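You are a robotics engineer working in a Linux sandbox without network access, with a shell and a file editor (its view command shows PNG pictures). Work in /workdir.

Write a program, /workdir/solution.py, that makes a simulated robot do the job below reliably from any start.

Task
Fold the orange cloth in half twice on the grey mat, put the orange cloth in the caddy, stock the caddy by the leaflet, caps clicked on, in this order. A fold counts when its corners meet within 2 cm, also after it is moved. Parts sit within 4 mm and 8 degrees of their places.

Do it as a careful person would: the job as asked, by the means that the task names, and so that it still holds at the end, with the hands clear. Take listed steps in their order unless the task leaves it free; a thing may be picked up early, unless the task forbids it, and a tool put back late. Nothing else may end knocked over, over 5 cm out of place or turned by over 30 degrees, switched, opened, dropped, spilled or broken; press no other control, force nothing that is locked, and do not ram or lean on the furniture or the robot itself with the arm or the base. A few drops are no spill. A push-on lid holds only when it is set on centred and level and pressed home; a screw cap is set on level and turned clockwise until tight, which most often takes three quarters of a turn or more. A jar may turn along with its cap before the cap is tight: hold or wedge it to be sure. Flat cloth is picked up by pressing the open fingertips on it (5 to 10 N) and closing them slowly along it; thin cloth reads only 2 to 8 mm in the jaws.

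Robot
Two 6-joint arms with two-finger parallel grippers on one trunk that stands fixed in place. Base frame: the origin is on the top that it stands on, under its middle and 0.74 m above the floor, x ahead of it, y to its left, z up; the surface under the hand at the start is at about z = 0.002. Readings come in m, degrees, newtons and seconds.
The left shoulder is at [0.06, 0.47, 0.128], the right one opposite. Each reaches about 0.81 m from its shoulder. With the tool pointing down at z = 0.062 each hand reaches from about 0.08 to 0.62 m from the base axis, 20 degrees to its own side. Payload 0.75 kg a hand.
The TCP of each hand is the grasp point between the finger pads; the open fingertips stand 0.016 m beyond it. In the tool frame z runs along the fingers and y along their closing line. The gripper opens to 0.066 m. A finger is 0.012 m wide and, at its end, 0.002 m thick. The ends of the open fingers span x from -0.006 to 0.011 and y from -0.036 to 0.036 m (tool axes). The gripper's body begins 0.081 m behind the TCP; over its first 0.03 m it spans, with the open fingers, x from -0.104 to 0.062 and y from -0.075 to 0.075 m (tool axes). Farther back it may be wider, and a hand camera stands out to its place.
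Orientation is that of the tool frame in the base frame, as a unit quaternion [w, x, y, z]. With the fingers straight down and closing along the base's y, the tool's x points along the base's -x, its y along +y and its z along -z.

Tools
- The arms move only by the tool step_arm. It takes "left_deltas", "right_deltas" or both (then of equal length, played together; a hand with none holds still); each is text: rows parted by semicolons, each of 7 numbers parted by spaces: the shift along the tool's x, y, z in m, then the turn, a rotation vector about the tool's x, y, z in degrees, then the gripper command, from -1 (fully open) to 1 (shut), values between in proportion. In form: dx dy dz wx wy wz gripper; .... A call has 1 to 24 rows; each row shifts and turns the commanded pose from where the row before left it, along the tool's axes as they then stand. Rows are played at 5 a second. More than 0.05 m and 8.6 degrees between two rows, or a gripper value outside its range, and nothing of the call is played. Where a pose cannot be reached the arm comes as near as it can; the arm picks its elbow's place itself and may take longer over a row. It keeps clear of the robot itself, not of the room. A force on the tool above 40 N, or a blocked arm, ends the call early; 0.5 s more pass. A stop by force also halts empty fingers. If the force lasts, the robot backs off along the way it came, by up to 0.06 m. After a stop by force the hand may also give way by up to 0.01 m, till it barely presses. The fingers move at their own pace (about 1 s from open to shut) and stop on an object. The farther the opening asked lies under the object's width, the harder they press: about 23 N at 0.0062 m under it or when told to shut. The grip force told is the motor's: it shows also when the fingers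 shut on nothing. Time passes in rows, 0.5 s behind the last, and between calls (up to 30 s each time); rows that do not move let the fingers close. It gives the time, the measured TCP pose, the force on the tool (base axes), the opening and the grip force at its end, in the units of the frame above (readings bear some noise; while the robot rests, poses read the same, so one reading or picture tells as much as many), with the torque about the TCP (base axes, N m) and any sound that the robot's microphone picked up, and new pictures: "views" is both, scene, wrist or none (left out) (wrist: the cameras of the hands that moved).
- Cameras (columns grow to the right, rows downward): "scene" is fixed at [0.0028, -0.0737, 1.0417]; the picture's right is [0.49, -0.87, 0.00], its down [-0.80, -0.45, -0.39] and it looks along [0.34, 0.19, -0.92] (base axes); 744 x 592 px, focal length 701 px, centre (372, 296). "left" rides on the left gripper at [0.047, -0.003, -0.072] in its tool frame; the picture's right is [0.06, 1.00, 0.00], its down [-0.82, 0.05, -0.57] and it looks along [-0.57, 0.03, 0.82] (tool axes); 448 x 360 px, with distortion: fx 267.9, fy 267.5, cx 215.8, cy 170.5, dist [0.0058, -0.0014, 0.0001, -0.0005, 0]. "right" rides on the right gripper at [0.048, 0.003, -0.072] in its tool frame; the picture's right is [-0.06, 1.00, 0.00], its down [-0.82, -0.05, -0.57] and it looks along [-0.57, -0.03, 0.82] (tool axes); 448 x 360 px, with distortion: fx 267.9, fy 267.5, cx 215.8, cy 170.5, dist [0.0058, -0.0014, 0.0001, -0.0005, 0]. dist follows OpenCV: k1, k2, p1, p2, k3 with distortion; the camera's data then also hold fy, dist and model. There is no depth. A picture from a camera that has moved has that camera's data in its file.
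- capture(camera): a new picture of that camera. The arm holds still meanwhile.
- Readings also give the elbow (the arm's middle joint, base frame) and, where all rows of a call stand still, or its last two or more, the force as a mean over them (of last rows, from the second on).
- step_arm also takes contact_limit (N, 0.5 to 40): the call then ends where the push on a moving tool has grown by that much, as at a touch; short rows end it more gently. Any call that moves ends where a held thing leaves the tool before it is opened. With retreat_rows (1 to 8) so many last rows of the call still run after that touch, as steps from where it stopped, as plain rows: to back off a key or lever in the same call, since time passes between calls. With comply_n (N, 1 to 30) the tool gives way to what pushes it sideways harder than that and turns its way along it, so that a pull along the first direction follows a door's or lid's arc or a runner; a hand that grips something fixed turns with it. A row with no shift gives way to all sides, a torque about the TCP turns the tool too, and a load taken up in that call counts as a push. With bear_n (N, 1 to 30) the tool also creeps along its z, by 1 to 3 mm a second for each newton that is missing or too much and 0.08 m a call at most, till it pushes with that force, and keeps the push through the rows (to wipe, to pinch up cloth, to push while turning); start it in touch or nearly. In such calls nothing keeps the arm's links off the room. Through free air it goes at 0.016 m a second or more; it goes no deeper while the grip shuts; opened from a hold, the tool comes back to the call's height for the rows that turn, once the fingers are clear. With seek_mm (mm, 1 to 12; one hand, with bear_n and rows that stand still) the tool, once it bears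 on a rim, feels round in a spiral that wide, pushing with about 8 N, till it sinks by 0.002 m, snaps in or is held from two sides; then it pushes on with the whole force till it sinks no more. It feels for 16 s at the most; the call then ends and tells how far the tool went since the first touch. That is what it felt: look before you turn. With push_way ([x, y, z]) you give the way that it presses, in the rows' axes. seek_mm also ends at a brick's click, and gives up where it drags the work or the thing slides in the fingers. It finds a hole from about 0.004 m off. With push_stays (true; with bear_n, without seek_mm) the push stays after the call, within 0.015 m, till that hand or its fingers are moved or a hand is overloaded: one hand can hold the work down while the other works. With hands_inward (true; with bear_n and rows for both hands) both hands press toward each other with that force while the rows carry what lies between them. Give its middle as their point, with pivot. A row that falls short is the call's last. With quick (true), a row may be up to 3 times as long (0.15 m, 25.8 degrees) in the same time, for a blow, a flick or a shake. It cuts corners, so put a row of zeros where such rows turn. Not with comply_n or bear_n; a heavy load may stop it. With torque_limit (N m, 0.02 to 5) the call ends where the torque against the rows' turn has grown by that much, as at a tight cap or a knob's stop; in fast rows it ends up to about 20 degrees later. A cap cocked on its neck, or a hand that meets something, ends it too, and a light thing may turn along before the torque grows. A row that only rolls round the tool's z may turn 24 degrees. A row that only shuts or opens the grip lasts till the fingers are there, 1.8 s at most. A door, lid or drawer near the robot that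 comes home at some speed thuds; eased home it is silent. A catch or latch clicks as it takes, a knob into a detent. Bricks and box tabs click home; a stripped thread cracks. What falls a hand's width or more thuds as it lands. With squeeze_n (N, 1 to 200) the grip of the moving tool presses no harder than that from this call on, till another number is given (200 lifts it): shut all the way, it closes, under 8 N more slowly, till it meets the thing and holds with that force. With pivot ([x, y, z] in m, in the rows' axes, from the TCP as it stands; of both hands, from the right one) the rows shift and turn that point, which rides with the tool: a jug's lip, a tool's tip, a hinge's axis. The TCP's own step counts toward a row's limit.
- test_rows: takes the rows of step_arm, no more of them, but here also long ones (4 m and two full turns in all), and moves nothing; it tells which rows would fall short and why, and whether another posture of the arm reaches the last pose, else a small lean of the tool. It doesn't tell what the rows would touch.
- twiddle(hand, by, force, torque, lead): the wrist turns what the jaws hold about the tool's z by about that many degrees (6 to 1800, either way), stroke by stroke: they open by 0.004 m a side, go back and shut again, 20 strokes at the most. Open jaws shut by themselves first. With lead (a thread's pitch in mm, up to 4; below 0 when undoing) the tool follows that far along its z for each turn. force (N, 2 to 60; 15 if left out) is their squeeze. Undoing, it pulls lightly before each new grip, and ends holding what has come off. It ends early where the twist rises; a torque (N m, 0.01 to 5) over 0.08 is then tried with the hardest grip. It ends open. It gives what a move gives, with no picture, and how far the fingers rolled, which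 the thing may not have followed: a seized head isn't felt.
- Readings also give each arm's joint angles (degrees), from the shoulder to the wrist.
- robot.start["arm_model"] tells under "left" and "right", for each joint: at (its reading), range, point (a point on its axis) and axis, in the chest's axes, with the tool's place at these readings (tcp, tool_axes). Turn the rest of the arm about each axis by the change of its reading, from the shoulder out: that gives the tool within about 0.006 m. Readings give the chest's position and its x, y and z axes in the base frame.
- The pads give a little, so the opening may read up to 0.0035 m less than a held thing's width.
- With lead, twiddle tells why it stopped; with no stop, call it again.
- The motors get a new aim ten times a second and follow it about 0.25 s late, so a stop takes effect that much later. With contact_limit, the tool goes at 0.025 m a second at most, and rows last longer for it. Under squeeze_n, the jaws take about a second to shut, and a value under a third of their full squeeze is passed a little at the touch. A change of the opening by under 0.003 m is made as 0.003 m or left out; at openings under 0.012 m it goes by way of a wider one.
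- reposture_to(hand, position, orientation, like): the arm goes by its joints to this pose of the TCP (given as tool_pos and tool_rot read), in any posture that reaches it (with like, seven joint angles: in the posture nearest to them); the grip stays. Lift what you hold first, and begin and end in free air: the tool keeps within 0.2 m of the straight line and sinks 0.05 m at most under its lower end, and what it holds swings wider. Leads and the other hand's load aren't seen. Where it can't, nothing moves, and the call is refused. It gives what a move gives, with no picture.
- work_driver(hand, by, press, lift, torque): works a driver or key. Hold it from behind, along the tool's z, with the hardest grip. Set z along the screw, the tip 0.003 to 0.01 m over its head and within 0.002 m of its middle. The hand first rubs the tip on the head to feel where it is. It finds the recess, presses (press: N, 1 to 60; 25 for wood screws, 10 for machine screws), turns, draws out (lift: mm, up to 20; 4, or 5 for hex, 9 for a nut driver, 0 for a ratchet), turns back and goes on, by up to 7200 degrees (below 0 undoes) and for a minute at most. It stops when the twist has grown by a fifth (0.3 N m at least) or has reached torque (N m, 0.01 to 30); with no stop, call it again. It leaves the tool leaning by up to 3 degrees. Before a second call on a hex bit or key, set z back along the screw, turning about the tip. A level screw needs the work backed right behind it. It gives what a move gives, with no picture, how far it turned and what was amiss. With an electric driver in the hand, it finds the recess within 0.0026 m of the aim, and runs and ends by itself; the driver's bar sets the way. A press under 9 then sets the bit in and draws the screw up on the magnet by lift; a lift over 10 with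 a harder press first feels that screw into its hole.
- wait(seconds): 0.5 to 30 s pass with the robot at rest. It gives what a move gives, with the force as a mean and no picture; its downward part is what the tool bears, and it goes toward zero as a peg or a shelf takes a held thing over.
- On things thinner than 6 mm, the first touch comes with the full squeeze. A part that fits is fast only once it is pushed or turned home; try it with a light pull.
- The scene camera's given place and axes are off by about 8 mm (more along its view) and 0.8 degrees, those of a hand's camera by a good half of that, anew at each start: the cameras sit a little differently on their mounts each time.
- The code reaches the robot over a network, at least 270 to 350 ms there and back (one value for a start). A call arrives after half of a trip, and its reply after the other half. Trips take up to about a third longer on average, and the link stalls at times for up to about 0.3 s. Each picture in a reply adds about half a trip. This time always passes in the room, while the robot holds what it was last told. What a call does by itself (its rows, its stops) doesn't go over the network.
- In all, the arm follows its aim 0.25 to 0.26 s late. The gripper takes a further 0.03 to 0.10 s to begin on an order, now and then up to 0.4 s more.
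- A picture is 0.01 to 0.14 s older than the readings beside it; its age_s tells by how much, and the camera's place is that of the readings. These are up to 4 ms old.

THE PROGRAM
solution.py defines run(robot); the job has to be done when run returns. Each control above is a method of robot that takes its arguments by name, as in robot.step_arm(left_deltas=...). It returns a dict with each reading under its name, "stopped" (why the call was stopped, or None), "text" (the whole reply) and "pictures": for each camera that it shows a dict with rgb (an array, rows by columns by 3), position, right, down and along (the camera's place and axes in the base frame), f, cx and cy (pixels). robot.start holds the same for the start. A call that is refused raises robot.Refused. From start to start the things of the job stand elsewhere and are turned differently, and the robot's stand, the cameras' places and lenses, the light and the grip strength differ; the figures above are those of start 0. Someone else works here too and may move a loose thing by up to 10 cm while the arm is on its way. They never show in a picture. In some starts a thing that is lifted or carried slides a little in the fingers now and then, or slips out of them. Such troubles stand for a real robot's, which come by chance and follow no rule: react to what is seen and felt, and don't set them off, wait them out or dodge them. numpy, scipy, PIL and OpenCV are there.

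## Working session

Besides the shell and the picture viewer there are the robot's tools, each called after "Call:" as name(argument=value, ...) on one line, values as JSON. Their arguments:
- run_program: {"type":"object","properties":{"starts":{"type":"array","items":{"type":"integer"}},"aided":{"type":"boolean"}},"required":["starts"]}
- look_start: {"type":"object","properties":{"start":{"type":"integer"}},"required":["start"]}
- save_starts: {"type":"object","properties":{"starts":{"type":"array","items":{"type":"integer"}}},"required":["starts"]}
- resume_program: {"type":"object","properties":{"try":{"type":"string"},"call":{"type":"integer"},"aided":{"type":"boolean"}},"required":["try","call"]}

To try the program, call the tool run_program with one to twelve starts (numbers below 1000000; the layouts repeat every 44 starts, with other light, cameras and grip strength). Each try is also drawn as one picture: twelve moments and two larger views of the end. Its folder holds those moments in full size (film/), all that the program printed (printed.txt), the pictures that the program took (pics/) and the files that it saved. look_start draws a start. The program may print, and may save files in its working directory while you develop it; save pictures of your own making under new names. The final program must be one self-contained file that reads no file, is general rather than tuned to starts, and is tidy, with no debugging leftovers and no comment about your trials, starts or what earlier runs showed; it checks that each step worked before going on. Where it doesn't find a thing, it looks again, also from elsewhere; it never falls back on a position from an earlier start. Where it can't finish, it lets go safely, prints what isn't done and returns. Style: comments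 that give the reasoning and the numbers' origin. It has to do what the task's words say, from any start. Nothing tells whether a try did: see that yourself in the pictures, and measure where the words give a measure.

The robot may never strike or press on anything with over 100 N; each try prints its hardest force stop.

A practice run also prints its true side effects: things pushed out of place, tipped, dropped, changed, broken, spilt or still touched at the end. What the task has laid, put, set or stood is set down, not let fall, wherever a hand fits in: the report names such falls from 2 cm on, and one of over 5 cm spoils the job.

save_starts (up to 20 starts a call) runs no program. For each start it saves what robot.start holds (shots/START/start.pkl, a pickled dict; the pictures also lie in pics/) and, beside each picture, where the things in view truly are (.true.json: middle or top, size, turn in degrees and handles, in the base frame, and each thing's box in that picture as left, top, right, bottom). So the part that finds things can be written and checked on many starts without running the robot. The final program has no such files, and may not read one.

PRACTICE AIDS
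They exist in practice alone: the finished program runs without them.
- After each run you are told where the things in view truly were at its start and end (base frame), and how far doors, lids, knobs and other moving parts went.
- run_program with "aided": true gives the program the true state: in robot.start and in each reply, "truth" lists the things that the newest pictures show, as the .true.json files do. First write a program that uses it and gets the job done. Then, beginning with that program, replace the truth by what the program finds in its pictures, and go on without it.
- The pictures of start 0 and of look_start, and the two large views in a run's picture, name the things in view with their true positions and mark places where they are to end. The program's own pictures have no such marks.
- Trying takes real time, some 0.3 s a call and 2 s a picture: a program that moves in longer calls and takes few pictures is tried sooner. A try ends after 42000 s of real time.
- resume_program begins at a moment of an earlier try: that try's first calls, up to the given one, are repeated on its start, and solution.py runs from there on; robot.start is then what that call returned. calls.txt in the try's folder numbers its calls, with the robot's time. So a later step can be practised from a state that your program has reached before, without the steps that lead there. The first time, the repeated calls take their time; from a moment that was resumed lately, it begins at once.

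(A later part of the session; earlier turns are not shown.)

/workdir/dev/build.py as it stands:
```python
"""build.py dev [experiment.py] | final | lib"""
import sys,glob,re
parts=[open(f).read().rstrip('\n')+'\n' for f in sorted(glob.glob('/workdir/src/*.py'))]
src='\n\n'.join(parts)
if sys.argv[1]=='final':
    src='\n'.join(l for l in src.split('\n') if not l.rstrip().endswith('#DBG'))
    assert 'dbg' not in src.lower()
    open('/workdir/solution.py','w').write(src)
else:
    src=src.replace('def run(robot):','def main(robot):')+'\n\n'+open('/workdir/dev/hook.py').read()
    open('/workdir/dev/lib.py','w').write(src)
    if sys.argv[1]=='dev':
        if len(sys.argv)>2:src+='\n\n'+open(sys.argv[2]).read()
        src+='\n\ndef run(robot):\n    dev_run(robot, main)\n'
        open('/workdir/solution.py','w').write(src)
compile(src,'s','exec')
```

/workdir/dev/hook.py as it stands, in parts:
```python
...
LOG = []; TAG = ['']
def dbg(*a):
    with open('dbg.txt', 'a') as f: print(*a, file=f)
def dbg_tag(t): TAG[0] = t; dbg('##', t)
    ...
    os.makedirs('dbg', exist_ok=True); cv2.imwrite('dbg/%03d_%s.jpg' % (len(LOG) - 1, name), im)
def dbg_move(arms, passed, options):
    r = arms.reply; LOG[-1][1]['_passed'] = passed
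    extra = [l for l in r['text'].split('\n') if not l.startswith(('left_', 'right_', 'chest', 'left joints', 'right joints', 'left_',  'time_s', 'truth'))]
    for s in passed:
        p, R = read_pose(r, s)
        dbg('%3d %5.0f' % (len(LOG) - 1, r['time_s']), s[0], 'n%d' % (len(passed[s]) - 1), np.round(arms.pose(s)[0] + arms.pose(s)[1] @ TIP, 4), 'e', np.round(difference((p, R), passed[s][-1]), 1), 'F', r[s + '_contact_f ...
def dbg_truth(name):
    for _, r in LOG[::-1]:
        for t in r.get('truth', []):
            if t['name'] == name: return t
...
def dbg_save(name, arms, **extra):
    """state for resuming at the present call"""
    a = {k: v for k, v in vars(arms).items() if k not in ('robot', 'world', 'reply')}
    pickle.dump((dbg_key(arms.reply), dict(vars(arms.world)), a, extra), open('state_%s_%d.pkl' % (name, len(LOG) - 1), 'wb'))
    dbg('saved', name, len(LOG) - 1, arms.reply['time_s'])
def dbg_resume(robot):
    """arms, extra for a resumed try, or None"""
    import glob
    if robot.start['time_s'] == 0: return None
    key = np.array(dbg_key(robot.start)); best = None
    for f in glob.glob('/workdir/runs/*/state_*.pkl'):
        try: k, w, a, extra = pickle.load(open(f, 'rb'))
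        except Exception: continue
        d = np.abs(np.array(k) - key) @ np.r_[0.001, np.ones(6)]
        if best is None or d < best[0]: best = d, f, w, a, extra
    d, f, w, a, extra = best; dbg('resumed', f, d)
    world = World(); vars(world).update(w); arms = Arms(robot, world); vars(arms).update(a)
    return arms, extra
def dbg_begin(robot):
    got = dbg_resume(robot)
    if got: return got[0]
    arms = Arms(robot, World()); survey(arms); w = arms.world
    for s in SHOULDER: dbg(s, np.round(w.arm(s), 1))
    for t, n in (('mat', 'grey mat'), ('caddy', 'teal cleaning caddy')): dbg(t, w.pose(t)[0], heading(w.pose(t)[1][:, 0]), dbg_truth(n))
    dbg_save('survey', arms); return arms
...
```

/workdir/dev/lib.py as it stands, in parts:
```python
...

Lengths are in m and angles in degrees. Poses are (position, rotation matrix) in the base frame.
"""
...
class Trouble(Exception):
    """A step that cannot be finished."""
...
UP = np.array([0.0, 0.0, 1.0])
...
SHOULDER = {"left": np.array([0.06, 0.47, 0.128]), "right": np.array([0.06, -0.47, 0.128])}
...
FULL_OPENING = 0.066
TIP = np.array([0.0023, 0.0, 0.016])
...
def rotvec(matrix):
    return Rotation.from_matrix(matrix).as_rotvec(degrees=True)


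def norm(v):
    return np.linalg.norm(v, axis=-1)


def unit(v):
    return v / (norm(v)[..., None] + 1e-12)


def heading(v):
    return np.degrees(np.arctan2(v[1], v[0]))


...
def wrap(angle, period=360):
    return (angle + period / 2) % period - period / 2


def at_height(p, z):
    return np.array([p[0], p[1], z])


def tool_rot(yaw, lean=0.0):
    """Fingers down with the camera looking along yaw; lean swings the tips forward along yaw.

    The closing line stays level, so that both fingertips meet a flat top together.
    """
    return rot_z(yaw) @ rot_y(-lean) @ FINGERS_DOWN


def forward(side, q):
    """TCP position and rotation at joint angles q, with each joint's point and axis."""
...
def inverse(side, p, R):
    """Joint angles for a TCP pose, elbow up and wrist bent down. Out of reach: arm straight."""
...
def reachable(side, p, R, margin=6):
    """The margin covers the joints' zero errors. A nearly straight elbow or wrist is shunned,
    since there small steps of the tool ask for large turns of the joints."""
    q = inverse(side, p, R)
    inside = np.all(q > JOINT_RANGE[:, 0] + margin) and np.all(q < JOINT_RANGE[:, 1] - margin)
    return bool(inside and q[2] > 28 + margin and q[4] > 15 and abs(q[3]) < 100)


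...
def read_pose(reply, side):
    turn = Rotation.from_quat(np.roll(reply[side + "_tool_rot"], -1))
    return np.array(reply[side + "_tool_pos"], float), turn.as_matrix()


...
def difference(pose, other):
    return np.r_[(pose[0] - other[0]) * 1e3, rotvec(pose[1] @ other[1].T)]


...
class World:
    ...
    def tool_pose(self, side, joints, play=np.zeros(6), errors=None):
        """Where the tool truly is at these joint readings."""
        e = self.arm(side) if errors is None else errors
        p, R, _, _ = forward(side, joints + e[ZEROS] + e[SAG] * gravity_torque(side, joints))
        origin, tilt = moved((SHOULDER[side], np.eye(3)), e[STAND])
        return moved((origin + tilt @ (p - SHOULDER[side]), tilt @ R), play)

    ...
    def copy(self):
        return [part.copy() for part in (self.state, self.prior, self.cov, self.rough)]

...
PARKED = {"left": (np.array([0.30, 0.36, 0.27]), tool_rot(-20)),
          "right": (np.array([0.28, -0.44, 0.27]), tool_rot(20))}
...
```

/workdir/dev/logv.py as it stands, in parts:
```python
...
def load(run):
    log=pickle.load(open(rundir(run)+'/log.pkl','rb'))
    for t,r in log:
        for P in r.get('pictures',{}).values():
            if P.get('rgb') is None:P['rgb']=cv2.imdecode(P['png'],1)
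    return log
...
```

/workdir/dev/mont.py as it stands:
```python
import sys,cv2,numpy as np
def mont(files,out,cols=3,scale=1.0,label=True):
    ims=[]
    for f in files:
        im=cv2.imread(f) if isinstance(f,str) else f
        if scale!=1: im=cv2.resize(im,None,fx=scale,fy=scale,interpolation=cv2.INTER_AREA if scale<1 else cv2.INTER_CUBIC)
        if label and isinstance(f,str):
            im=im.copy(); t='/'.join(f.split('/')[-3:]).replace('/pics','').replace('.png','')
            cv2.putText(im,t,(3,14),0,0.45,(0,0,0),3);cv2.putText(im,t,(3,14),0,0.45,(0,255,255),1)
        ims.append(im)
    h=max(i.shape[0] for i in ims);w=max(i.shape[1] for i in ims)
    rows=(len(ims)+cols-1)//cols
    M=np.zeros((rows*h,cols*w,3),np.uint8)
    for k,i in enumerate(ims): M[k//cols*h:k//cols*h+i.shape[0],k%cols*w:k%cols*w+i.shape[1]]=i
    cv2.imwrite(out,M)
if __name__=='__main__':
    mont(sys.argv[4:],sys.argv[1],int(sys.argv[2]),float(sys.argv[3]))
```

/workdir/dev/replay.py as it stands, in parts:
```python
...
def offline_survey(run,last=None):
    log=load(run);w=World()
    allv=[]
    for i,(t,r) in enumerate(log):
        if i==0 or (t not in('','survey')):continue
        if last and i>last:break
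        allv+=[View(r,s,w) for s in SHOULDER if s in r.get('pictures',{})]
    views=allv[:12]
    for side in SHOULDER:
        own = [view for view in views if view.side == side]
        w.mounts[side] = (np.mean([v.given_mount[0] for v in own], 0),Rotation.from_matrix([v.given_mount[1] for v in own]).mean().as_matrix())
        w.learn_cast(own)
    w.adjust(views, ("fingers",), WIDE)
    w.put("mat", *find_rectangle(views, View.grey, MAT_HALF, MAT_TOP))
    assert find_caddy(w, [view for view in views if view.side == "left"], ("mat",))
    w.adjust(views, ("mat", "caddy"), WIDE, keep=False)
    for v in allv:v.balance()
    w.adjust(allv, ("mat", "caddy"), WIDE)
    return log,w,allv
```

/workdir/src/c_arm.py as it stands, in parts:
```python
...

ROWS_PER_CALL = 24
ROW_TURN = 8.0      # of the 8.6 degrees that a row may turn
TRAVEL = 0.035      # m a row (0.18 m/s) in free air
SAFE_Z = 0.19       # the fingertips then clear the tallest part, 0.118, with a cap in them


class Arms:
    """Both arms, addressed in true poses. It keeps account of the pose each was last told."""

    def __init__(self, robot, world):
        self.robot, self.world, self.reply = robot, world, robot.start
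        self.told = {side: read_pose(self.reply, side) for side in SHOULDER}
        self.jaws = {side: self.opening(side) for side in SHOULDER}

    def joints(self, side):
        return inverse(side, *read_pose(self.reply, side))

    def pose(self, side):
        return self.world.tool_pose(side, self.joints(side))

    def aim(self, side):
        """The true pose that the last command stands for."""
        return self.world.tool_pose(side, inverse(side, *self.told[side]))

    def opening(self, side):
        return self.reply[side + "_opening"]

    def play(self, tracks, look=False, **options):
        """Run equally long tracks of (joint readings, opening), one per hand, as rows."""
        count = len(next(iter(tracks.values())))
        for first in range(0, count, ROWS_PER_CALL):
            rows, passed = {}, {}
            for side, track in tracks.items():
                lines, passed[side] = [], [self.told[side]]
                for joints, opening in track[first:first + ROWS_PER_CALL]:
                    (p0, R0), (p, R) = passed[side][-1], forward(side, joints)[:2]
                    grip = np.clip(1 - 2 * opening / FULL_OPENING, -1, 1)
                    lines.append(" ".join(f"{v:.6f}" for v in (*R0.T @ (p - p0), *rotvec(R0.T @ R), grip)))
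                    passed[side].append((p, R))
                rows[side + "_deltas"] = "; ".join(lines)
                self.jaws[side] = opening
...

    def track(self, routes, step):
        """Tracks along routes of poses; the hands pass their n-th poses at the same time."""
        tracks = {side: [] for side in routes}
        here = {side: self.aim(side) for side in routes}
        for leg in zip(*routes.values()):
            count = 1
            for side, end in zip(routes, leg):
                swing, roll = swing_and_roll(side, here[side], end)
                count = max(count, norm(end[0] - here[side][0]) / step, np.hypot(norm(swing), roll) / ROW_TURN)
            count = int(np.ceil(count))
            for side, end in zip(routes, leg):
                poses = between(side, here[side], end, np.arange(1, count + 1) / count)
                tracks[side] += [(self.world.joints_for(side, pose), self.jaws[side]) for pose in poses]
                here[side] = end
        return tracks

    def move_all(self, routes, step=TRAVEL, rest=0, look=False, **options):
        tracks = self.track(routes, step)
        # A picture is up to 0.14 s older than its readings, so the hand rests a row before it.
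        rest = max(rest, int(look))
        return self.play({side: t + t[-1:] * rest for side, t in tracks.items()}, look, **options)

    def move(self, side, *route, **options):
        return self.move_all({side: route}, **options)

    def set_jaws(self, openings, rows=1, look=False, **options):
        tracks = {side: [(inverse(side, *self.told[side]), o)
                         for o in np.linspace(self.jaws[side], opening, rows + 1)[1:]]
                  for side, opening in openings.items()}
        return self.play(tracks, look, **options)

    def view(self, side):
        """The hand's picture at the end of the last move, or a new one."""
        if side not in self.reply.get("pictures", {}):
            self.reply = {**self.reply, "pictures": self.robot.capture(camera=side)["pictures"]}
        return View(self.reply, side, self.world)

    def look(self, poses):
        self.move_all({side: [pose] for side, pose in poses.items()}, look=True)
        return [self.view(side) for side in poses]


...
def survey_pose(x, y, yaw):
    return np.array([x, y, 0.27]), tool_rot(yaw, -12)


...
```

```bash
cd /workdir; python - <<'E'
s=open('src/c_arm.py').read()
a=s.index('ROWS_PER_CALL = 24');b=s.index('    def track(self')
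s=s[:a]+'''ROWS_PER_CALL = 24
ROW_TURN = 7.0      # of the 8.6 degrees that a row may turn; the rest is room for the SLACK
TRAVEL = 0.035      # m a row (0.18 m/s) in free air
SAFE_Z = 0.19       # the fingertips then clear the tallest part, 0.118, with a cap in them
# Friction lets each joint trail its command by about this much, whichever way it last turned.
SLACK = np.array([0.12, 0.45, 0.36, 0.12, 0.12, 0.12])


class Arms:
    """Both arms, addressed in true poses.

    Rows are steps from the last command, which is never told. It is taken to lie ahead of the
    joint readings by the slack, so each move also makes up for what the one before fell short.
    """

    def __init__(self, robot, world):
        self.robot, self.world, self.reply = robot, world, robot.start
        self.lead = {side: np.zeros(6) for side in SHOULDER}
        self.jaws = {side: self.opening(side) for side in SHOULDER}

    def joints(self, side):
        return inverse(side, *read_pose(self.reply, side))

    def pose(self, side):
        return self.world.tool_pose(side, self.joints(side))

    def tip(self, side):
        p, R = self.pose(side)
        return p + R @ TIP

    def opening(self, side):
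        return self.reply[side + "_opening"]

    def play(self, tracks, look=False, **options):
        """Run equally long tracks of (joint readings, opening), one per hand, as rows."""
        count = len(next(iter(tracks.values())))
        for first in range(0, count, ROWS_PER_CALL):
            rows = {side + "_deltas": self.rows(side, track[first:first + ROWS_PER_CALL])
                    for side, track in tracks.items()}
            last = first + ROWS_PER_CALL >= count
            self.reply = self.robot.step_arm(**rows, views="wrist" if look and last else "none", **options)
            dbg_move(self, {s: t[first:first + ROWS_PER_CALL] for s, t in tracks.items()}, options)  #DBG
            if self.reply["stopped"]:
                return False
        return True

    def rows(self, side, track):
        before, lines = self.joints(side), []
        p0, R0 = forward(side, before + self.lead[side])[:2]
        for joints, self.jaws[side] in track:
            # A joint that is asked for a tenth of a degree or more gets its whole slack.
            self.lead[side] = np.clip(self.lead[side] + 10 * SLACK * 2 * (joints - before), -SLACK, SLACK)
            p, R = forward(side, joints + self.lead[side])[:2]
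            grip = np.clip(1 - 2 * self.jaws[side] / FULL_OPENING, -1, 1)
            lines.append(" ".join(f"{v:.6f}" for v in (*R0.T @ (p - p0), *rotvec(R0.T @ R), grip)))
            before, p0, R0 = joints, p, R
        return "; ".join(lines)

'''+s[b:]
s=s.replace('self.aim(side)','self.pose(side)').replace('inverse(side, *self.told[side])','self.joints(side)')
s=s.replace('''    def view(self, side):''','''    def settle(self, poses, within=0.001, tries=3):
        """Move again till the fingertips lie this close to where the poses put them."""
        for _ in range(tries):
            off = {side: [pose] for side, pose in poses.items()
                   if norm(self.tip(side) - pose[0] - pose[1] @ TIP) > within}
            if off:
                self.move_all(off, rest=1)

    def view(self, side):''')
open('src/c_arm.py','w').write(s)
s=open('dev/hook.py').read()
a=s.index('def dbg_move');b=s.index('def dbg_truth')
s=s[:a]+'''def dbg_move(arms, tracks, options):
    r = arms.reply; LOG[-1][1]['_state'] = arms.world.state.copy()
    extra = [l for l in r['text'].split('\\n') if not l.startswith(('left_', 'right_', 'chest', 'left joints', 'right joints', 'time_s', 'truth', 'stops so far'))]
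    for s in tracks:
        dbg('%3d %4.0f' % (len(LOG) - 1, r['time_s']), s[0], 'n%d' % len(tracks[s]), np.round(arms.tip(s), 4), 'e', np.round(difference(arms.pose(s), arms.world.tool_pose(s, tracks[s][-1][0])), 1), 'F', r[s + '_contact_force'], 'op', r[s + '_opening'], r[s + '_grasp_force'], options or '', str(extra)[:300] if extra else '')
'''+s[b:]
s=s.replace("vars(arms).update(a)","vars(arms).update({k: v for k, v in a.items() if k != 'told'})")
open('dev/hook.py','w').write(s)
E
cat > dev/cl.py <<'E'
def tip_pose(p,R):return np.asarray(p,float)-R@TIP,R
def scene(arms,tag=''):
    dbg_tag(tag);r=arms.robot.capture(camera='scene');t=dbg_truth('orange cloth')
    c=np.array(t['own_corners']);dbg('cloth',c.tolist(),t['lies_open'],t['top_z'],'sides',np.round(norm(c-np.roll(c,1,0)),3),{k:v for k,v in t.items() if k not in('name','centre','corners','top_z','own_corners','lies_open')});return c,np.array(t['centre'])
def pinch(arms,poses,opening=.03,force=6,rows=8,z=.006):
    """poses: side->(xy,R)"""
    up=lambda h:{s:tip_pose(at_height(p,h),R) for s,(p,R) in poses.items()}
    arms.move_all({s:[p] for s,p in up(.09).items()})
    arms.set_jaws({s:opening for s in poses})
    arms.move_all({s:[p] for s,p in up(.03).items()},step=.02,rest=1,look=True)
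    arms.move_all({s:[p] for s,p in up(z).items()},step=.01,rest=1)
    for s in poses:
        arms.play({s:[(arms.joints(s),opening)]*4},bear_n=force)
        arms.set_jaws({s:0},rows=rows,bear_n=force,look=True)
def lifted(arms,s,dz,d=(0,0,0)):
    p,R=arms.pose(s);return p+UP*dz+d,R
E
cat > dev/x2.py <<'E'
exec(open('/workdir/dev/cl.py').read())
def main(robot):
    arms=dbg_begin(robot);w=arms.world
    c,mid=scene(arms,'begin')
    k=0;d=unit(at_height(mid-c[k],0));p=c[k]+d*.022
    yaw=heading(d);out=heading(p-SHOULDER['right']);yaw=out+wrap(yaw-out,180)
    pinch(arms,{'right':(p,tool_rot(yaw))})
    arms.move('right',lifted(arms,'right',.04),step=.01,look=True);scene(arms,'lift')
    R=arms.pose('right')[1];m=w.pose('mat')[0]
    arms.move('right',tip_pose([.4,-.2,.2],R),step=.02,look=True);scene(arms,'lift2')
    R=tool_rot(40,45)
    arms.move('right',tip_pose([.47,-.15,.38],R),step=.02,rest=5,look=True);scene(arms,'lift3')
    arms.look({'left':(np.array([.3,.2,.25]),tool_rot(-65,40))})
    arms.move('right',tip_pose([.5,-.12,.32],R),tip_pose([.42,-.2,.12],tool_rot(40,20)),tip_pose([.25,-.33,.03],tool_rot(40,0)),tip_pose([.24,-.34,.008],tool_rot(40,0)),step=.02,look=True);scene(arms,'laid')
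    arms.set_jaws({'right':.03},rows=3);arms.move('right',lifted(arms,'right',.05),step=.01)
    arms.set_jaws({'right':.066});arms.look({'right':survey_pose(.28,-.26,40)});scene(arms,'end')
E
python dev/build.py dev dev/x2.py; grep -n "23 " runs/006_start0/calls.txt | head -1
```

```text
23:23 73.3 s step_arm
```

Call:
resume_program(try="006_start0", call=23, aided=true)

```text
start 0: the program ran to its end; ended at 120 s after 22 calls; force stops 0; side effects: none; picture: runs/007_start0/film.png
truly, at the start (base frame, m): orange cloth middle [0.381, -0.173, 0.019], its own corners [[0.276, -0.209, 0.003], [0.348, -0.218, 0.003], [0.462, -0.253, 0.005], [0.412, -0.032, 0.004]], 42% lying open; grey mat top [0.375, -0.195, 0.002], turned -90.0 degrees; caddy top [0.446, 0.15, 0.004], turned -90.0 degrees; white spray bottle middle [0.246, 0.084, 0.048], turned -31.0 degrees; red air blower middle [0.496, 0.309, 0.059], turned -15.0 degrees; yellow swab tube middle [0.184, 0.092, 0.039], turned -4.0 degrees; green putty pot middle [0.306, 0.296, 0.022], turned 154.0 degrees; blue bottle cap middle [0.372, 0.416, 0.015], turned -125.0 degrees; black tube cap middle [0.277, 0.429, 0.009], turned 158.0 degrees; green pot lid middle [0.203, 0.375, 0.008], turned 68.0 degrees; teal cleaning caddy middle [0.415, 0.15, 0.017], turned -90.0 degrees; leaflet middle [0.644, 0.235, 0.133], turned -90.0 degrees
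truly, at the end (base frame, m): orange cloth middle [0.366, -0.232, 0.01], its own corners [[0.22, -0.338, 0.008], [0.411, -0.261, 0.003], [0.484, -0.092, 0.009], [0.356, -0.188, 0.003]], 50% lying open; grey mat top [0.375, -0.195, 0.002], turned -90.0 degrees; caddy top [0.446, 0.15, 0.004], turned -90.0 degrees; white spray bottle middle [0.246, 0.084, 0.048], turned -31.0 degrees; red air blower middle [0.496, 0.309, 0.059], turned -15.0 degrees; yellow swab tube middle [0.184, 0.092, 0.039], turned -4.0 degrees; green putty pot middle [0.306, 0.296, 0.022], turned 154.0 degrees; blue bottle cap middle [0.372, 0.416, 0.015], turned -125.0 degrees; black tube cap middle [0.277, 0.429, 0.009], turned 158.0 degrees; green pot lid middle [0.203, 0.375, 0.008], turned 68.0 degrees; teal cleaning caddy middle [0.415, 0.15, 0.017], turned -90.0 degrees; yellow data lead middle [0.33, -0.503, 0.002]; red data lead middle [0.233, -0.503, 0.002]; leaflet middle [0.644, 0.235, 0.133], turned -90.0 degrees; blue data lead middle [0.427, -0.503, 0.002]; blue data plug middle [0.403, -0.595, 0.004], turned 90.0 degrees
```

```bash
cd /workdir; cut -c1-330 runs/007_start0/dbg.txt; python dev/logv.py 007_start0 1-30 5 0.8
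```

```text
resumed /workdir/runs/006_start0/state_survey_23.pkl 0.0010000000000000009
## begin
cloth [[0.276, -0.209, 0.003], [0.348, -0.218, 0.003], [0.462, -0.253, 0.005], [0.412, -0.032, 0.004]] 0.42 0.055 sides [0.223 0.073 0.119 0.227] {}
  2   76 r n9 [ 0.2974 -0.2024  0.0897] e [ 0.5 -0.4 -0.3 -0.8 -0.3 -0.1] F [-2.0, -2.5, 0.1] op 0.066 0.0  
  3   78 r n1 [ 0.2981 -0.2017  0.0899] e [ 0.7  0.7  0.2  0.2 -0.1  0.1] F [-2.1, -1.5, 0.3] op 0.0299 0.1  
  4   80 r n4 [ 0.2974 -0.2023  0.0302] e [ 0.6 -0.3  0.2 -0.2  0.  -0.1] F [0.8, 0.1, 2.7] op 0.0299 0.1  
  5   81 r n4 [ 0.2968 -0.2026  0.0062] e [ 0.  -0.8  0.2 -0.   0.1 -0.1] F [0.1, 1.0, 2.8] op 0.0299 0.2  
  6   83 r n4 [ 0.2971 -0.2021  0.0039] e [ 0.3  0.5 -2.3  0.1 -0.1 -0.1] F [-1.2, -1.7, 15.5] op 0.0303 0.4 {'bear_n': 6} 
  7   90 r n8 [ 0.2964 -0.2009  0.0041] e [-0.7  1.1  0.2  0.3  0.1  0.2] F [0.4, -0.1, 8.1] op 0.0044 6.9 {'bear_n': 6} 
  8   92 r n5 [ 0.2952 -0.2023  0.0397] e [-1.1 -1.3 -4.4 -0.4  0.2 -0.1] F [-0.3, 0.5, -3.5] op 0.0041 6.3  
## lift
cloth [[0.276, -0.197, 0.046], [0.348, -0.218, 0.003], [0.462, -0.253, 0.005], [0.41, -0.032, 0.004]] 0.39 0.065 sides [0.217 0.086 0.119 0.227] {}
 10   96 r n11 [ 0.4006 -0.2001  0.2004] e [ 0.7 -0.   0.4 -0.1  0.2 -0.3] F [-5.5, -4.3, -3.1] op 0.0041 5.9  
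## lift2
cloth [[0.381, -0.195, 0.207], [0.405, -0.182, 0.042], [0.458, -0.252, 0.003], [0.372, -0.177, 0.015]] 0.21 0.224 sides [0.193 0.167 0.096 0.115] {}
 12  100 r n15 [ 0.469  -0.1506  0.3785] e [-0.9 -0.6 -1.4 -0.1  0.4  0.2] F [0.4, 0.0, -2.0] op 0.0037 5.0  
## lift3
cloth [[0.451, -0.154, 0.37], [0.501, -0.135, 0.188], [0.529, -0.123, 0.076], [0.471, -0.148, 0.193]] 0.15 0.402 sides [0.178 0.19  0.116 0.133] {}
 14  104 l n10 [0.304  0.1927 0.2338] e [ 0.5  0.2 -2.3  0.8  0.1  0.1] F [-0.4, -0.9, 2.8] op 0.066 0.1  
 15  109 r n24 [ 0.3091 -0.2841  0.0603] e [ 2.2  2.5  0.5  0.4 -0.5  0. ] F [3.7, 3.0, -1.2] op 0.0037 5.8  
 16  112 r n7 [ 0.2406 -0.3406  0.0086] e [ 0.6 -0.6  0.6  0.1  0.   0.1] F [0.9, 0.6, 3.2] op 0.0037 5.6  
## laid
cloth [[0.221, -0.344, 0.014], [0.411, -0.261, 0.003], [0.484, -0.092, 0.009], [0.356, -0.188, 0.003]] 0.49 0.036 sides [0.207 0.208 0.184 0.16 ] {}
 18  114 r n3 [ 0.2394 -0.3412  0.007 ] e [-1.2 -0.6 -1.6  0.   0.   0. ] F [0.6, -0.8, 1.4] op 0.0299 0.0  
 19  116 r n5 [ 0.24   -0.3411  0.0578] e [ 0.6  0.2  0.9 -0.2 -0.2 -0.2] F [0.0, 0.0, -3.2] op 0.0299 0.1  
 20  117 r n1 [ 0.2401 -0.341   0.0589] e [ 0.1 -0.   1.1  0.1 -0.1 -0.1] F [0.6, 0.6, -3.3] op 0.066 0.0  
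 21  120 r n8 [ 0.2756 -0.2632  0.2532] e [-0.1  0.4 -1.6  0.   0.2  0.2] F [-2.9, -3.3, -3.1] op 0.066 0.0  
## end
cloth [[0.22, -0.338, 0.008], [0.411, -0.261, 0.003], [0.484, -0.092, 0.009], [0.356, -0.188, 0.003]] 0.5 0.035 sides [0.203 0.206 0.184 0.16 ] {}
14
```

View /workdir/dev/v/a.png

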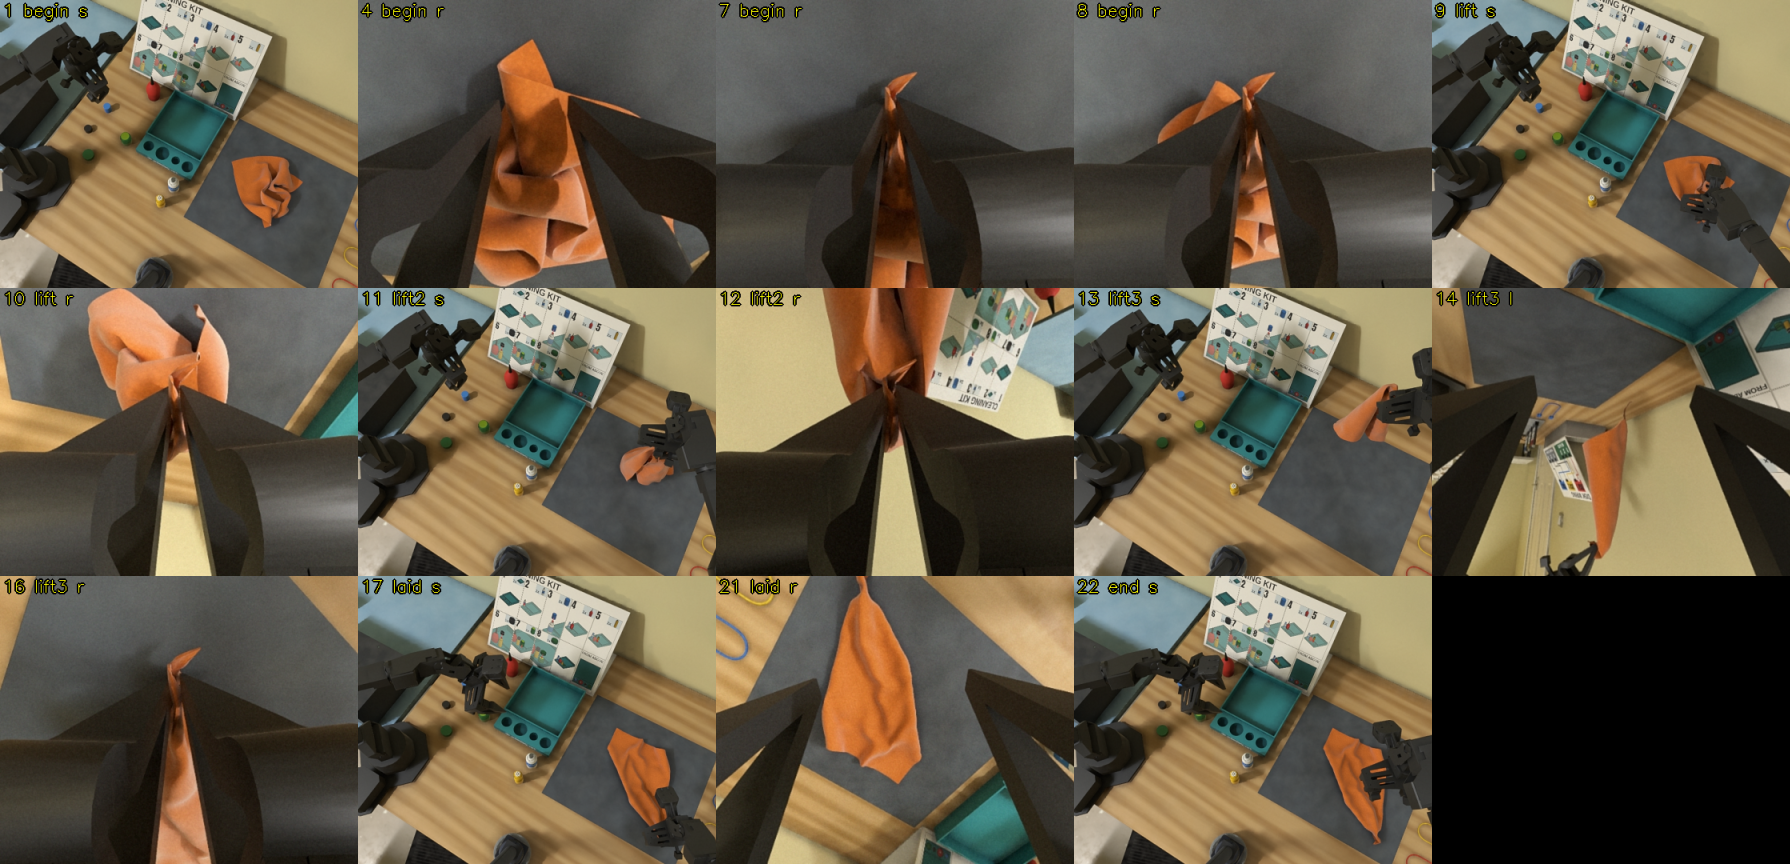

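```bash
cd /workdir/dev; cat > t4.py <<'E'
from replay import *
import json,glob
ims=[]
for s in range(20):
    st=pickle.load(open(f'/workdir/shots/{s}/start.pkl','rb'));best=None
    for c,P in st['pictures'].items():
        T=json.load(open(glob.glob(f'/workdir/shots/{s}/pics/*{c}.true.json')[0]))
        T=T if isinstance(T,list) else [v for v in T.values() if isinstance(v,list)][0]
        t=[t for t in T if t['name']=='orange cloth']
        if not t:continue
        t=t[0]
        if c!='scene':continue
        A=np.array([P['right'],P['down'],P['along']]).T
        def px(p):
            l=(np.array(p)-P['position'])@A;return l[...,:2]/l[...,2:]*P['f']+[P['cx'],P['cy']]
        g=np.stack(np.meshgrid(np.linspace(.19,-.19,340),np.linspace(.19,-.19,340),indexing='ij'),-1)
        pts=np.concatenate([g+t['centre'][:2],np.full((340,340,1),.005)],-1);u=px(pts).astype(np.float32)
        im=cv2.remap(P['rgb'][...,::-1].copy(),u[...,0],u[...,1],cv2.INTER_CUBIC)
        for k,p in enumerate(t['own_corners']):
            v=(.19-(np.array(p[:2])-t['centre'][:2]))/.38*340;cv2.circle(im,(int(v[1]),int(v[0])),4,(0,255,0) if p[2]<.008 else (255,0,0),1);cv2.putText(im,str(k),(int(v[1])+5,int(v[0])),0,.5,(255,255,255))
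        cv2.putText(im,f"{s} {t['centre'][:2]} {t['lies_open']}",(3,15),0,.5,(0,255,255));ims.append(im)
mont(ims,'/workdir/dev/v/a.png',5,1)
E
python t4.py
```

```text
(no output)
```

View /workdir/dev/v/a.png

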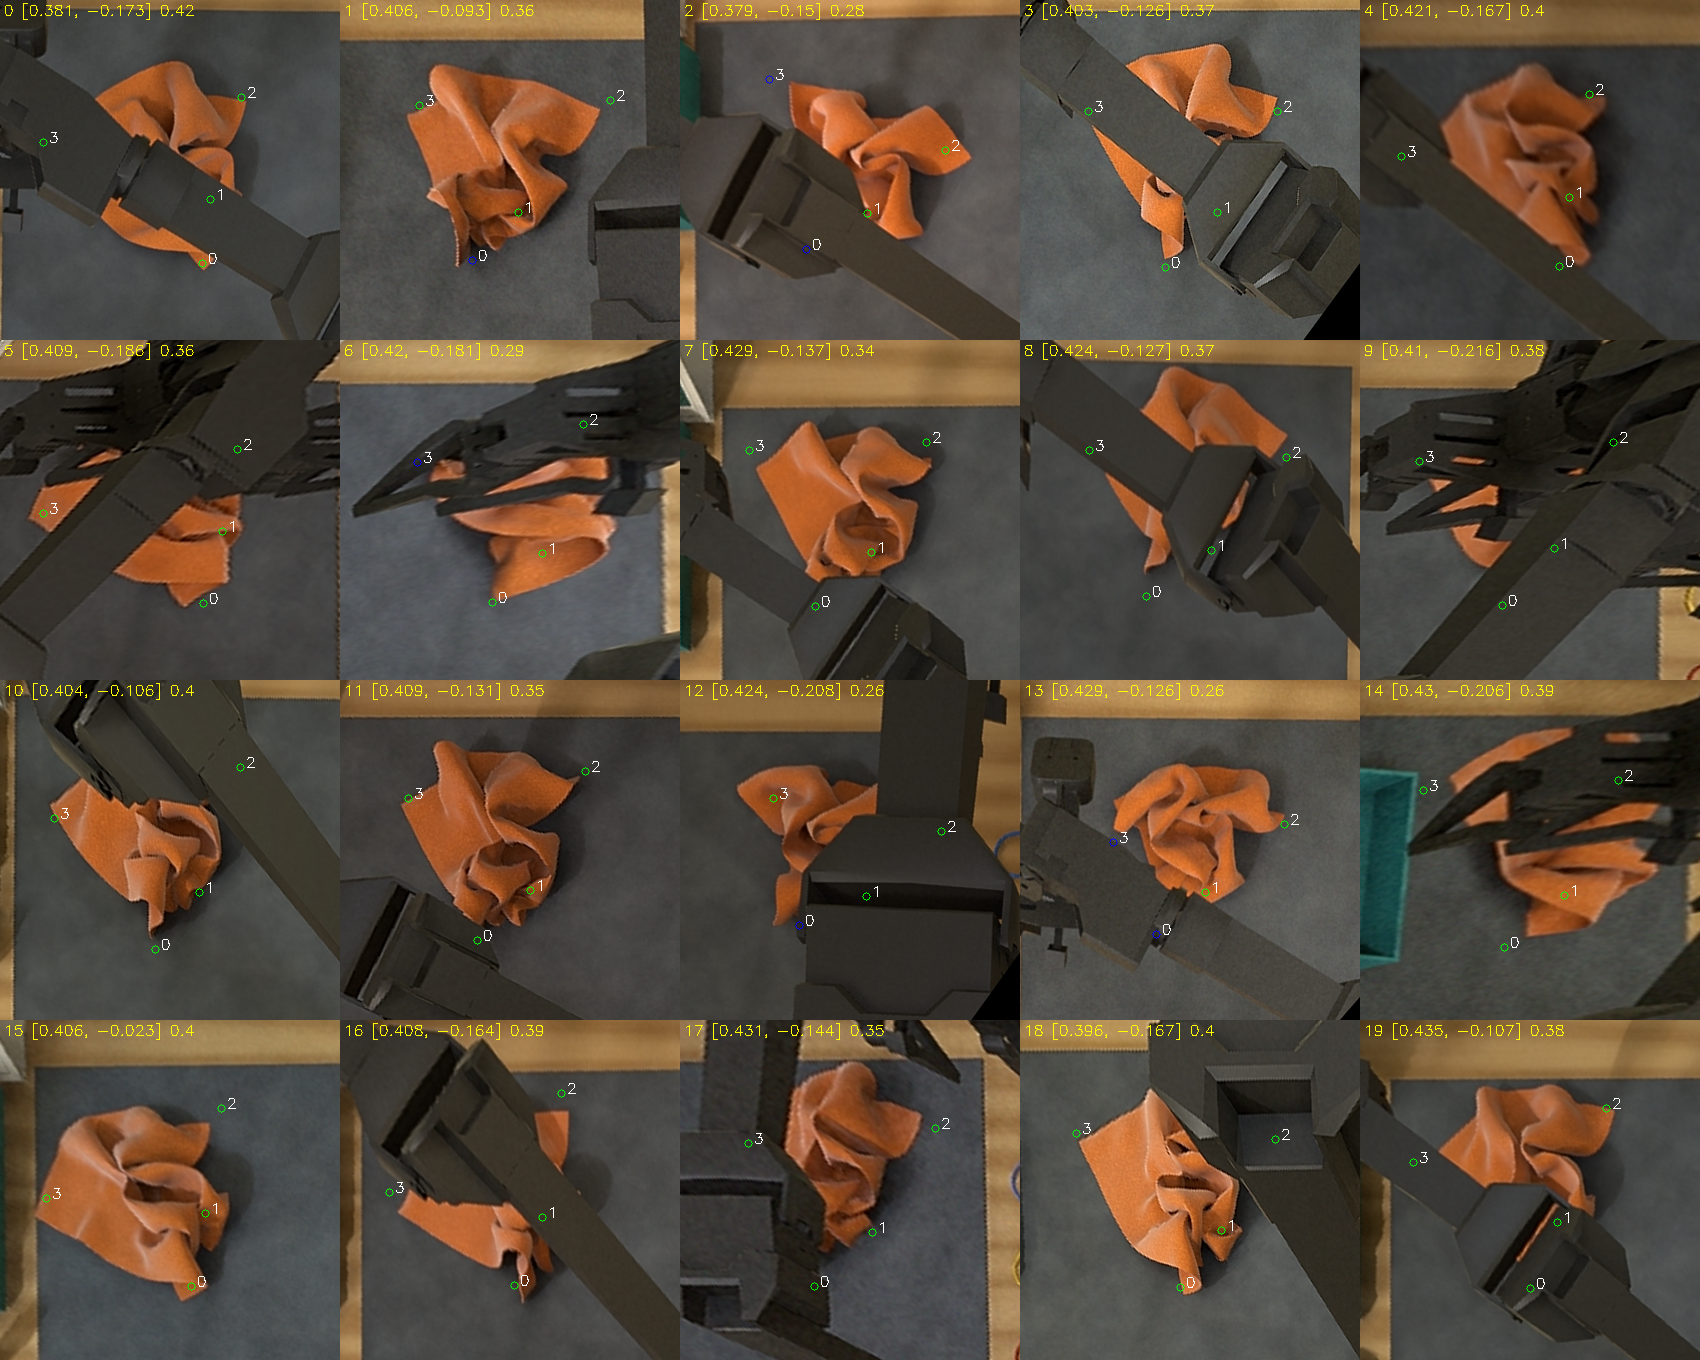

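```bash
cd /workdir; cat > dev/cl.py <<'E'
def tip_pose(p,R):return np.asarray(p,float)-R@TIP,R
def scene(arms,tag=''):
    dbg_tag(tag);r=arms.robot.capture(camera='scene');t=dbg_truth('orange cloth')
    c=np.array(t['own_corners']);dbg('cloth',c.tolist(),t['lies_open'],t['top_z'],'sides',np.round(norm(c-np.roll(c,1,0)),3),{k:v for k,v in t.items() if k not in('name','centre','corners','top_z','own_corners','lies_open')});return c,np.array(t['centre'])
def best_rot(side,pts,yaw,period=180,leans=range(0,50,5),spread=range(0,91,10)):
    out=heading(pts[0]-SHOULDER[side]);y0=out+wrap(yaw-out,period)
    for c,l,d in sorted((l+abs(d)*1.0,l,d) for l in leans for a in spread for d in(a,-a)):
        R=tool_rot(y0+d,l)
        if all(reachable(side,*tip_pose(p,R)) for p in pts):dbg('rot',side,y0+d,l,d);return R
    raise Trouble('reach')
def pinch(arms,poses,opening=.03,force=5,rows=6,z=.007):
    """poses: side->(xy,R)"""
    up=lambda h:{s:tip_pose(at_height(p,h+.005*np.sqrt(1-R[2,2]**2)),R) for s,(p,R) in poses.items()}
    for s in poses:arms.jaws[s]=opening
    arms.move_all({s:[p] for s,p in up(.10).items()})
    arms.move_all({s:[p] for s,p in up(.03).items()},step=.02,rest=1,look=True)
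    arms.move_all({s:[p] for s,p in up(z).items()},step=.01,rest=1)
    for s in poses:
        way=(-arms.pose(s)[1][2]).round(4).tolist();q=arms.joints(s)
        arms.play({s:[(q,opening)]*4+[(q,o) for o in np.linspace(opening,0,rows+1)[1:]]},bear_n=force,push_way=way,look=True)
def lifted(arms,s,dz,d=(0,0,0)):
    p,R=arms.pose(s);return p+UP*dz+d,R
def overview(arms):
    m=arms.world.pose('mat')[0];arms.jaws.update(left=.066,right=.066)
    arms.move_all({'left':[PARKED['left']],'right':[survey_pose(.3,-.26,40)]},look=True)
E
cat > dev/x3.py <<'E'
exec(open('/workdir/dev/cl.py').read())
def main(robot):
    arms=dbg_begin(robot);w=arms.world
    c,mid=scene(arms,'begin');P={}
    for s,k in(('left',3),('right',2)):
        d=unit(at_height(mid-c[k],0));p=c[k]+d*.02
        P[s]=p,best_rot(s,[at_height(p,.003),at_height(p,.1)],heading(d))
    pinch(arms,P,opening=.028)
    arms.move_all({s:[lifted(arms,s,.06)] for s in P},step=.012,look=True);scene(arms,'lift')
    m=w.pose('mat')[0];yc=min(m[1]+.06,-.12);h=.11
    def both(x,z,lean):return {'left':tip_pose([x,yc+h,z],tool_rot(-55,lean)),'right':tip_pose([x,yc-h,z],tool_rot(55,lean))}
    def go(*ps,**k):arms.move_all({s:[p[s] for p in ps] for s in P},**k)
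    go(both(.45,.2,30),both(.48,.31,35),step=.02,rest=5,look=True);scene(arms,'hang')
    go(both(.50,.25,35),both(.45,.16,30),step=.02);scene(arms,'half')
    go(both(.33,.07,20),both(.24,.03,15),both(.23,.010,15),step=.015,look=True);scene(arms,'laid')
    arms.set_jaws({s:.03 for s in P},rows=3);arms.move_all({s:[lifted(arms,s,.05),lifted(arms,s,.15)] for s in P},step=.02)
    overview(arms);dbg_save('flat',arms);scene(arms,'end')
E
python dev/build.py dev dev/x3.py
```

```text
(no output)
```

Call:
resume_program(try="006_start0", call=23, aided=true)

```text
start 0: the program ran to its end; ended at 116 s after 19 calls; force stops 0; side effects: none; picture: runs/008_start0/film.png
truly, at the start (base frame, m): orange cloth middle [0.381, -0.173, 0.019], its own corners [[0.276, -0.209, 0.003], [0.348, -0.218, 0.003], [0.462, -0.253, 0.005], [0.412, -0.032, 0.004]], 42% lying open; grey mat top [0.375, -0.195, 0.002], turned -90.0 degrees; caddy top [0.446, 0.15, 0.004], turned -90.0 degrees; white spray bottle middle [0.246, 0.084, 0.048], turned -31.0 degrees; red air blower middle [0.496, 0.309, 0.059], turned -15.0 degrees; yellow swab tube middle [0.184, 0.092, 0.039], turned -4.0 degrees; green putty pot middle [0.306, 0.296, 0.022], turned 154.0 degrees; blue bottle cap middle [0.372, 0.416, 0.015], turned -125.0 degrees; black tube cap middle [0.277, 0.429, 0.009], turned 158.0 degrees; green pot lid middle [0.203, 0.375, 0.008], turned 68.0 degrees; teal cleaning caddy middle [0.415, 0.15, 0.017], turned -90.0 degrees; leaflet middle [0.644, 0.235, 0.133], turned -90.0 degrees
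truly, at the end (base frame, m): orange cloth middle [0.381, -0.253, 0.012], its own corners [[0.387, -0.183, 0.005], [0.434, -0.342, 0.031], [0.242, -0.236, 0.036], [0.395, -0.264, 0.029]], 36% lying open; grey mat top [0.375, -0.195, 0.002], turned -90.0 degrees; caddy top [0.446, 0.15, 0.004], turned -90.0 degrees; white spray bottle middle [0.246, 0.084, 0.048], turned -31.0 degrees; red air blower middle [0.496, 0.309, 0.059], turned -15.0 degrees; yellow swab tube middle [0.184, 0.092, 0.039], turned -4.0 degrees; green putty pot middle [0.306, 0.296, 0.022], turned 154.0 degrees; blue bottle cap middle [0.372, 0.416, 0.015], turned -125.0 degrees; black tube cap middle [0.277, 0.429, 0.009], turned 158.0 degrees; green pot lid middle [0.203, 0.375, 0.008], turned 68.0 degrees; teal cleaning caddy middle [0.415, 0.15, 0.017], turned -90.0 degrees; yellow data lead middle [0.33, -0.503, 0.002]; red data lead middle [0.233, -0.503, 0.002]; blue data lead middle [0.427, -0.503, 0.002]; leaflet middle [0.644, 0.235, 0.133], turned -90.0 degrees
```

```bash
cd /workdir; cut -c1-250 runs/008_start0/dbg.txt; python dev/logv.py 008_start0 1-40 5 0.8
```

```text
resumed /workdir/runs/006_start0/state_survey_23.pkl 0.0010000000000000009
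## begin
cloth [[0.276, -0.209, 0.003], [0.348, -0.218, 0.003], [0.462, -0.253, 0.005], [0.412, -0.032, 0.004]] 0.42 0.055 sides [0.223 0.073 0.119 0.227] {}
rot left -102.39966642630975 25 0
rot right -44.64413016937811 0 0
  2   77 l n13 [ 0.4114 -0.0495  0.0947] e [ 3.8  1.6 -7.3  1.6  0.3  0.5] F [-7.4, 9.4, -2.7] op 0.0279 0.1  
  2   77 r n13 [ 0.4489 -0.2399  0.099 ] e [ 1.2 -0.8 -1.  -0.3  0.   0. ] F [-4.6, -2.5, -1.0] op 0.0279 0.0  
  3   79 l n5 [ 0.4079 -0.0512  0.018 ] e [  0.3   0.2 -14.1   0.6   0.6  -0.2] F [9.0, -9.1, -1.0] op 0.0279 0.0  
  3   79 r n5 [ 0.4469 -0.2383  0.0309] e [-0.8  0.7  0.9 -0.1  0.2  0. ] F [0.2, 0.3, 2.0] op 0.0279 0.0  
  4   81 l n4 [ 0.4095 -0.052   0.0143] e [ 1.8 -0.4  5.2 -0.1 -0.2 -0.1] F [8.6, -11.6, -0.9] op 0.0279 0.0  
  4   81 r n4 [ 0.4476 -0.2389  0.0054] e [-0.2  0.  -1.6  0.1  0.  -0.2] F [1.4, 1.1, 1.6] op 0.0279 0.1  
  5   84 l n10 [ 0.4123 -0.0585  0.0075] e [ 2.5 -6.  -7.  -2.3 -1.1  0.1] F [0.4, 2.4, 8.1] op 0.0 17.9 {'bear_n': 5, 'push_way': [0.4232, -0.004, 0.906]} 
  6   87 r n10 [ 0.4479 -0.2394  0.0039] e [ 0.5 -0.2 -0.9  0.1 -0.1 -0.1] F [-1.3, -0.8, 2.1] op 0.0088 1.6 {'bear_n': 5, 'push_way': [-0.0018, -0.0007, 1.0]} ['stopped in row 8 (right hand): the held thing left the tool; the commanded pose is now t
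  7   90 l n6 [ 0.4135 -0.0574  0.0555] e [  1.2   0.7 -12.1   1.1   0.3  -0. ] F [-0.2, 0.0, -3.2] op 0.0 18.2  
  7   90 r n6 [ 0.4491 -0.2389  0.0638] e [ 1.1  0.5 -0.1 -0.1 -0.   0.1] F [0.2, 0.7, -2.8] op 0.002 22.7  
## lift
cloth [[0.276, -0.209, 0.003], [0.348, -0.218, 0.003], [0.463, -0.251, 0.071], [0.413, -0.031, 0.004]] 0.39 0.071 sides [0.225 0.073 0.138 0.235] {}
  9   96 l n24 [ 0.4601 -0.0014  0.2977] e [-1.6  3.3  6.5 -0.7  0.  -0.1] F [0.1, 0.8, -3.0] op 0.0 18.0  
  9   96 r n24 [ 0.478  -0.2475  0.3135] e [-2.  -2.4  3.4  0.4 -0.3 -0.1] F [-5.4, -0.6, -4.4] op 0.002 23.1  
 10   97 l n2 [ 0.4642 -0.0046  0.2886] e [ 2.5 -0.1 -2.5 -0.1  0.   0.1] F [0.1, -1.0, -1.4] op 0.0 18.6  
 10   97 r n2 [ 0.4788 -0.2448  0.3101] e [-1.2  0.5  0.1 -0.1  0.1  0.2] F [-5.9, -3.0, -4.2] op 0.002 22.7  
## hang
cloth [[0.378, -0.194, 0.003], [0.512, -0.247, 0.064], [0.49, -0.235, 0.326], [0.477, -0.216, 0.06]] 0.11 0.326 sides [0.116 0.156 0.263 0.267] {}
 12  101 l n10 [ 0.4489 -0.026   0.1566] e [-1.2 -0.9 -3.3  0.8  0.   0.3] F [8.9, -10.1, 2.1] op 0.0 17.7  
 12  101 r n10 [ 0.4512 -0.2446  0.1599] e [ 1.2  0.7 -0.1  0.2  0.1 -0.1] F [4.4, 1.6, 0.4] op 0.002 23.5  
## half
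cloth [[0.387, -0.184, 0.013], [0.495, -0.287, 0.003], [0.463, -0.233, 0.174], [0.528, -0.253, 0.003]] 0.17 0.174 sides [0.157 0.15  0.182 0.184] {}
 14  106 l n20 [ 0.233  -0.0261  0.0186] e [ 2.6 -0.6  8.6 -0.9 -1.3 -0.2] F [-0.1, -1.3, 2.3] op 0.0 17.9  
 14  106 r n20 [ 0.237  -0.2454  0.0123] e [ 6.6 -0.1  2.3  0.1 -1.5 -0.1] F [2.6, 0.3, 6.6] op 0.002 23.2  
## laid
cloth [[0.387, -0.183, 0.005], [0.436, -0.342, 0.03], [0.251, -0.232, 0.021], [0.397, -0.265, 0.03]] 0.36 0.044 sides [0.086 0.168 0.215 0.15 ] {}
 16  110 l n3 [ 0.2316 -0.025   0.016 ] e [-1.3  1.  -2.6  0.4  0.5  0. ] F [-1.4, 3.9, 1.4] op 0.0299 0.0  
 16  110 r n3 [ 0.2375 -0.245   0.0118] e [ 0.5  0.3 -0.5  0.2 -0.2  0.2] F [0.0, 0.5, 0.5] op 0.0303 0.0  
 17  112 l n8 [ 0.2325 -0.0243  0.1594] e [ 0.9  0.6 -6.5  0.5 -0.1  0.2] F [0.0, -1.2, -3.6] op 0.0299 0.1  
 17  112 r n8 [ 0.2337 -0.2447  0.1587] e [-3.6  0.3 -3.1 -0.3  0.5  0.5] F [-0.3, 0.7, -3.1] op 0.0303 0.1  
 18  115 l n13 [0.2978 0.363  0.2537] e [ 0.1  2.7 -0.3 -1.7  0.6 -0.3] F [0.8, -1.0, -3.3] op 0.066 0.1  
 18  115 r n13 [ 0.2974 -0.2637  0.2546] e [ 1.8 -0.  -0.3 -0.4  0.5 -0.4] F [-3.1, -2.6, -3.8] op 0.066 0.1  
saved flat 18 115.3
## end
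cloth [[0.387, -0.183, 0.005], [0.434, -0.342, 0.031], [0.242, -0.236, 0.036], [0.395, -0.264, 0.029]] 0.36 0.043 sides [0.085 0.168 0.219 0.156] {}
18
```

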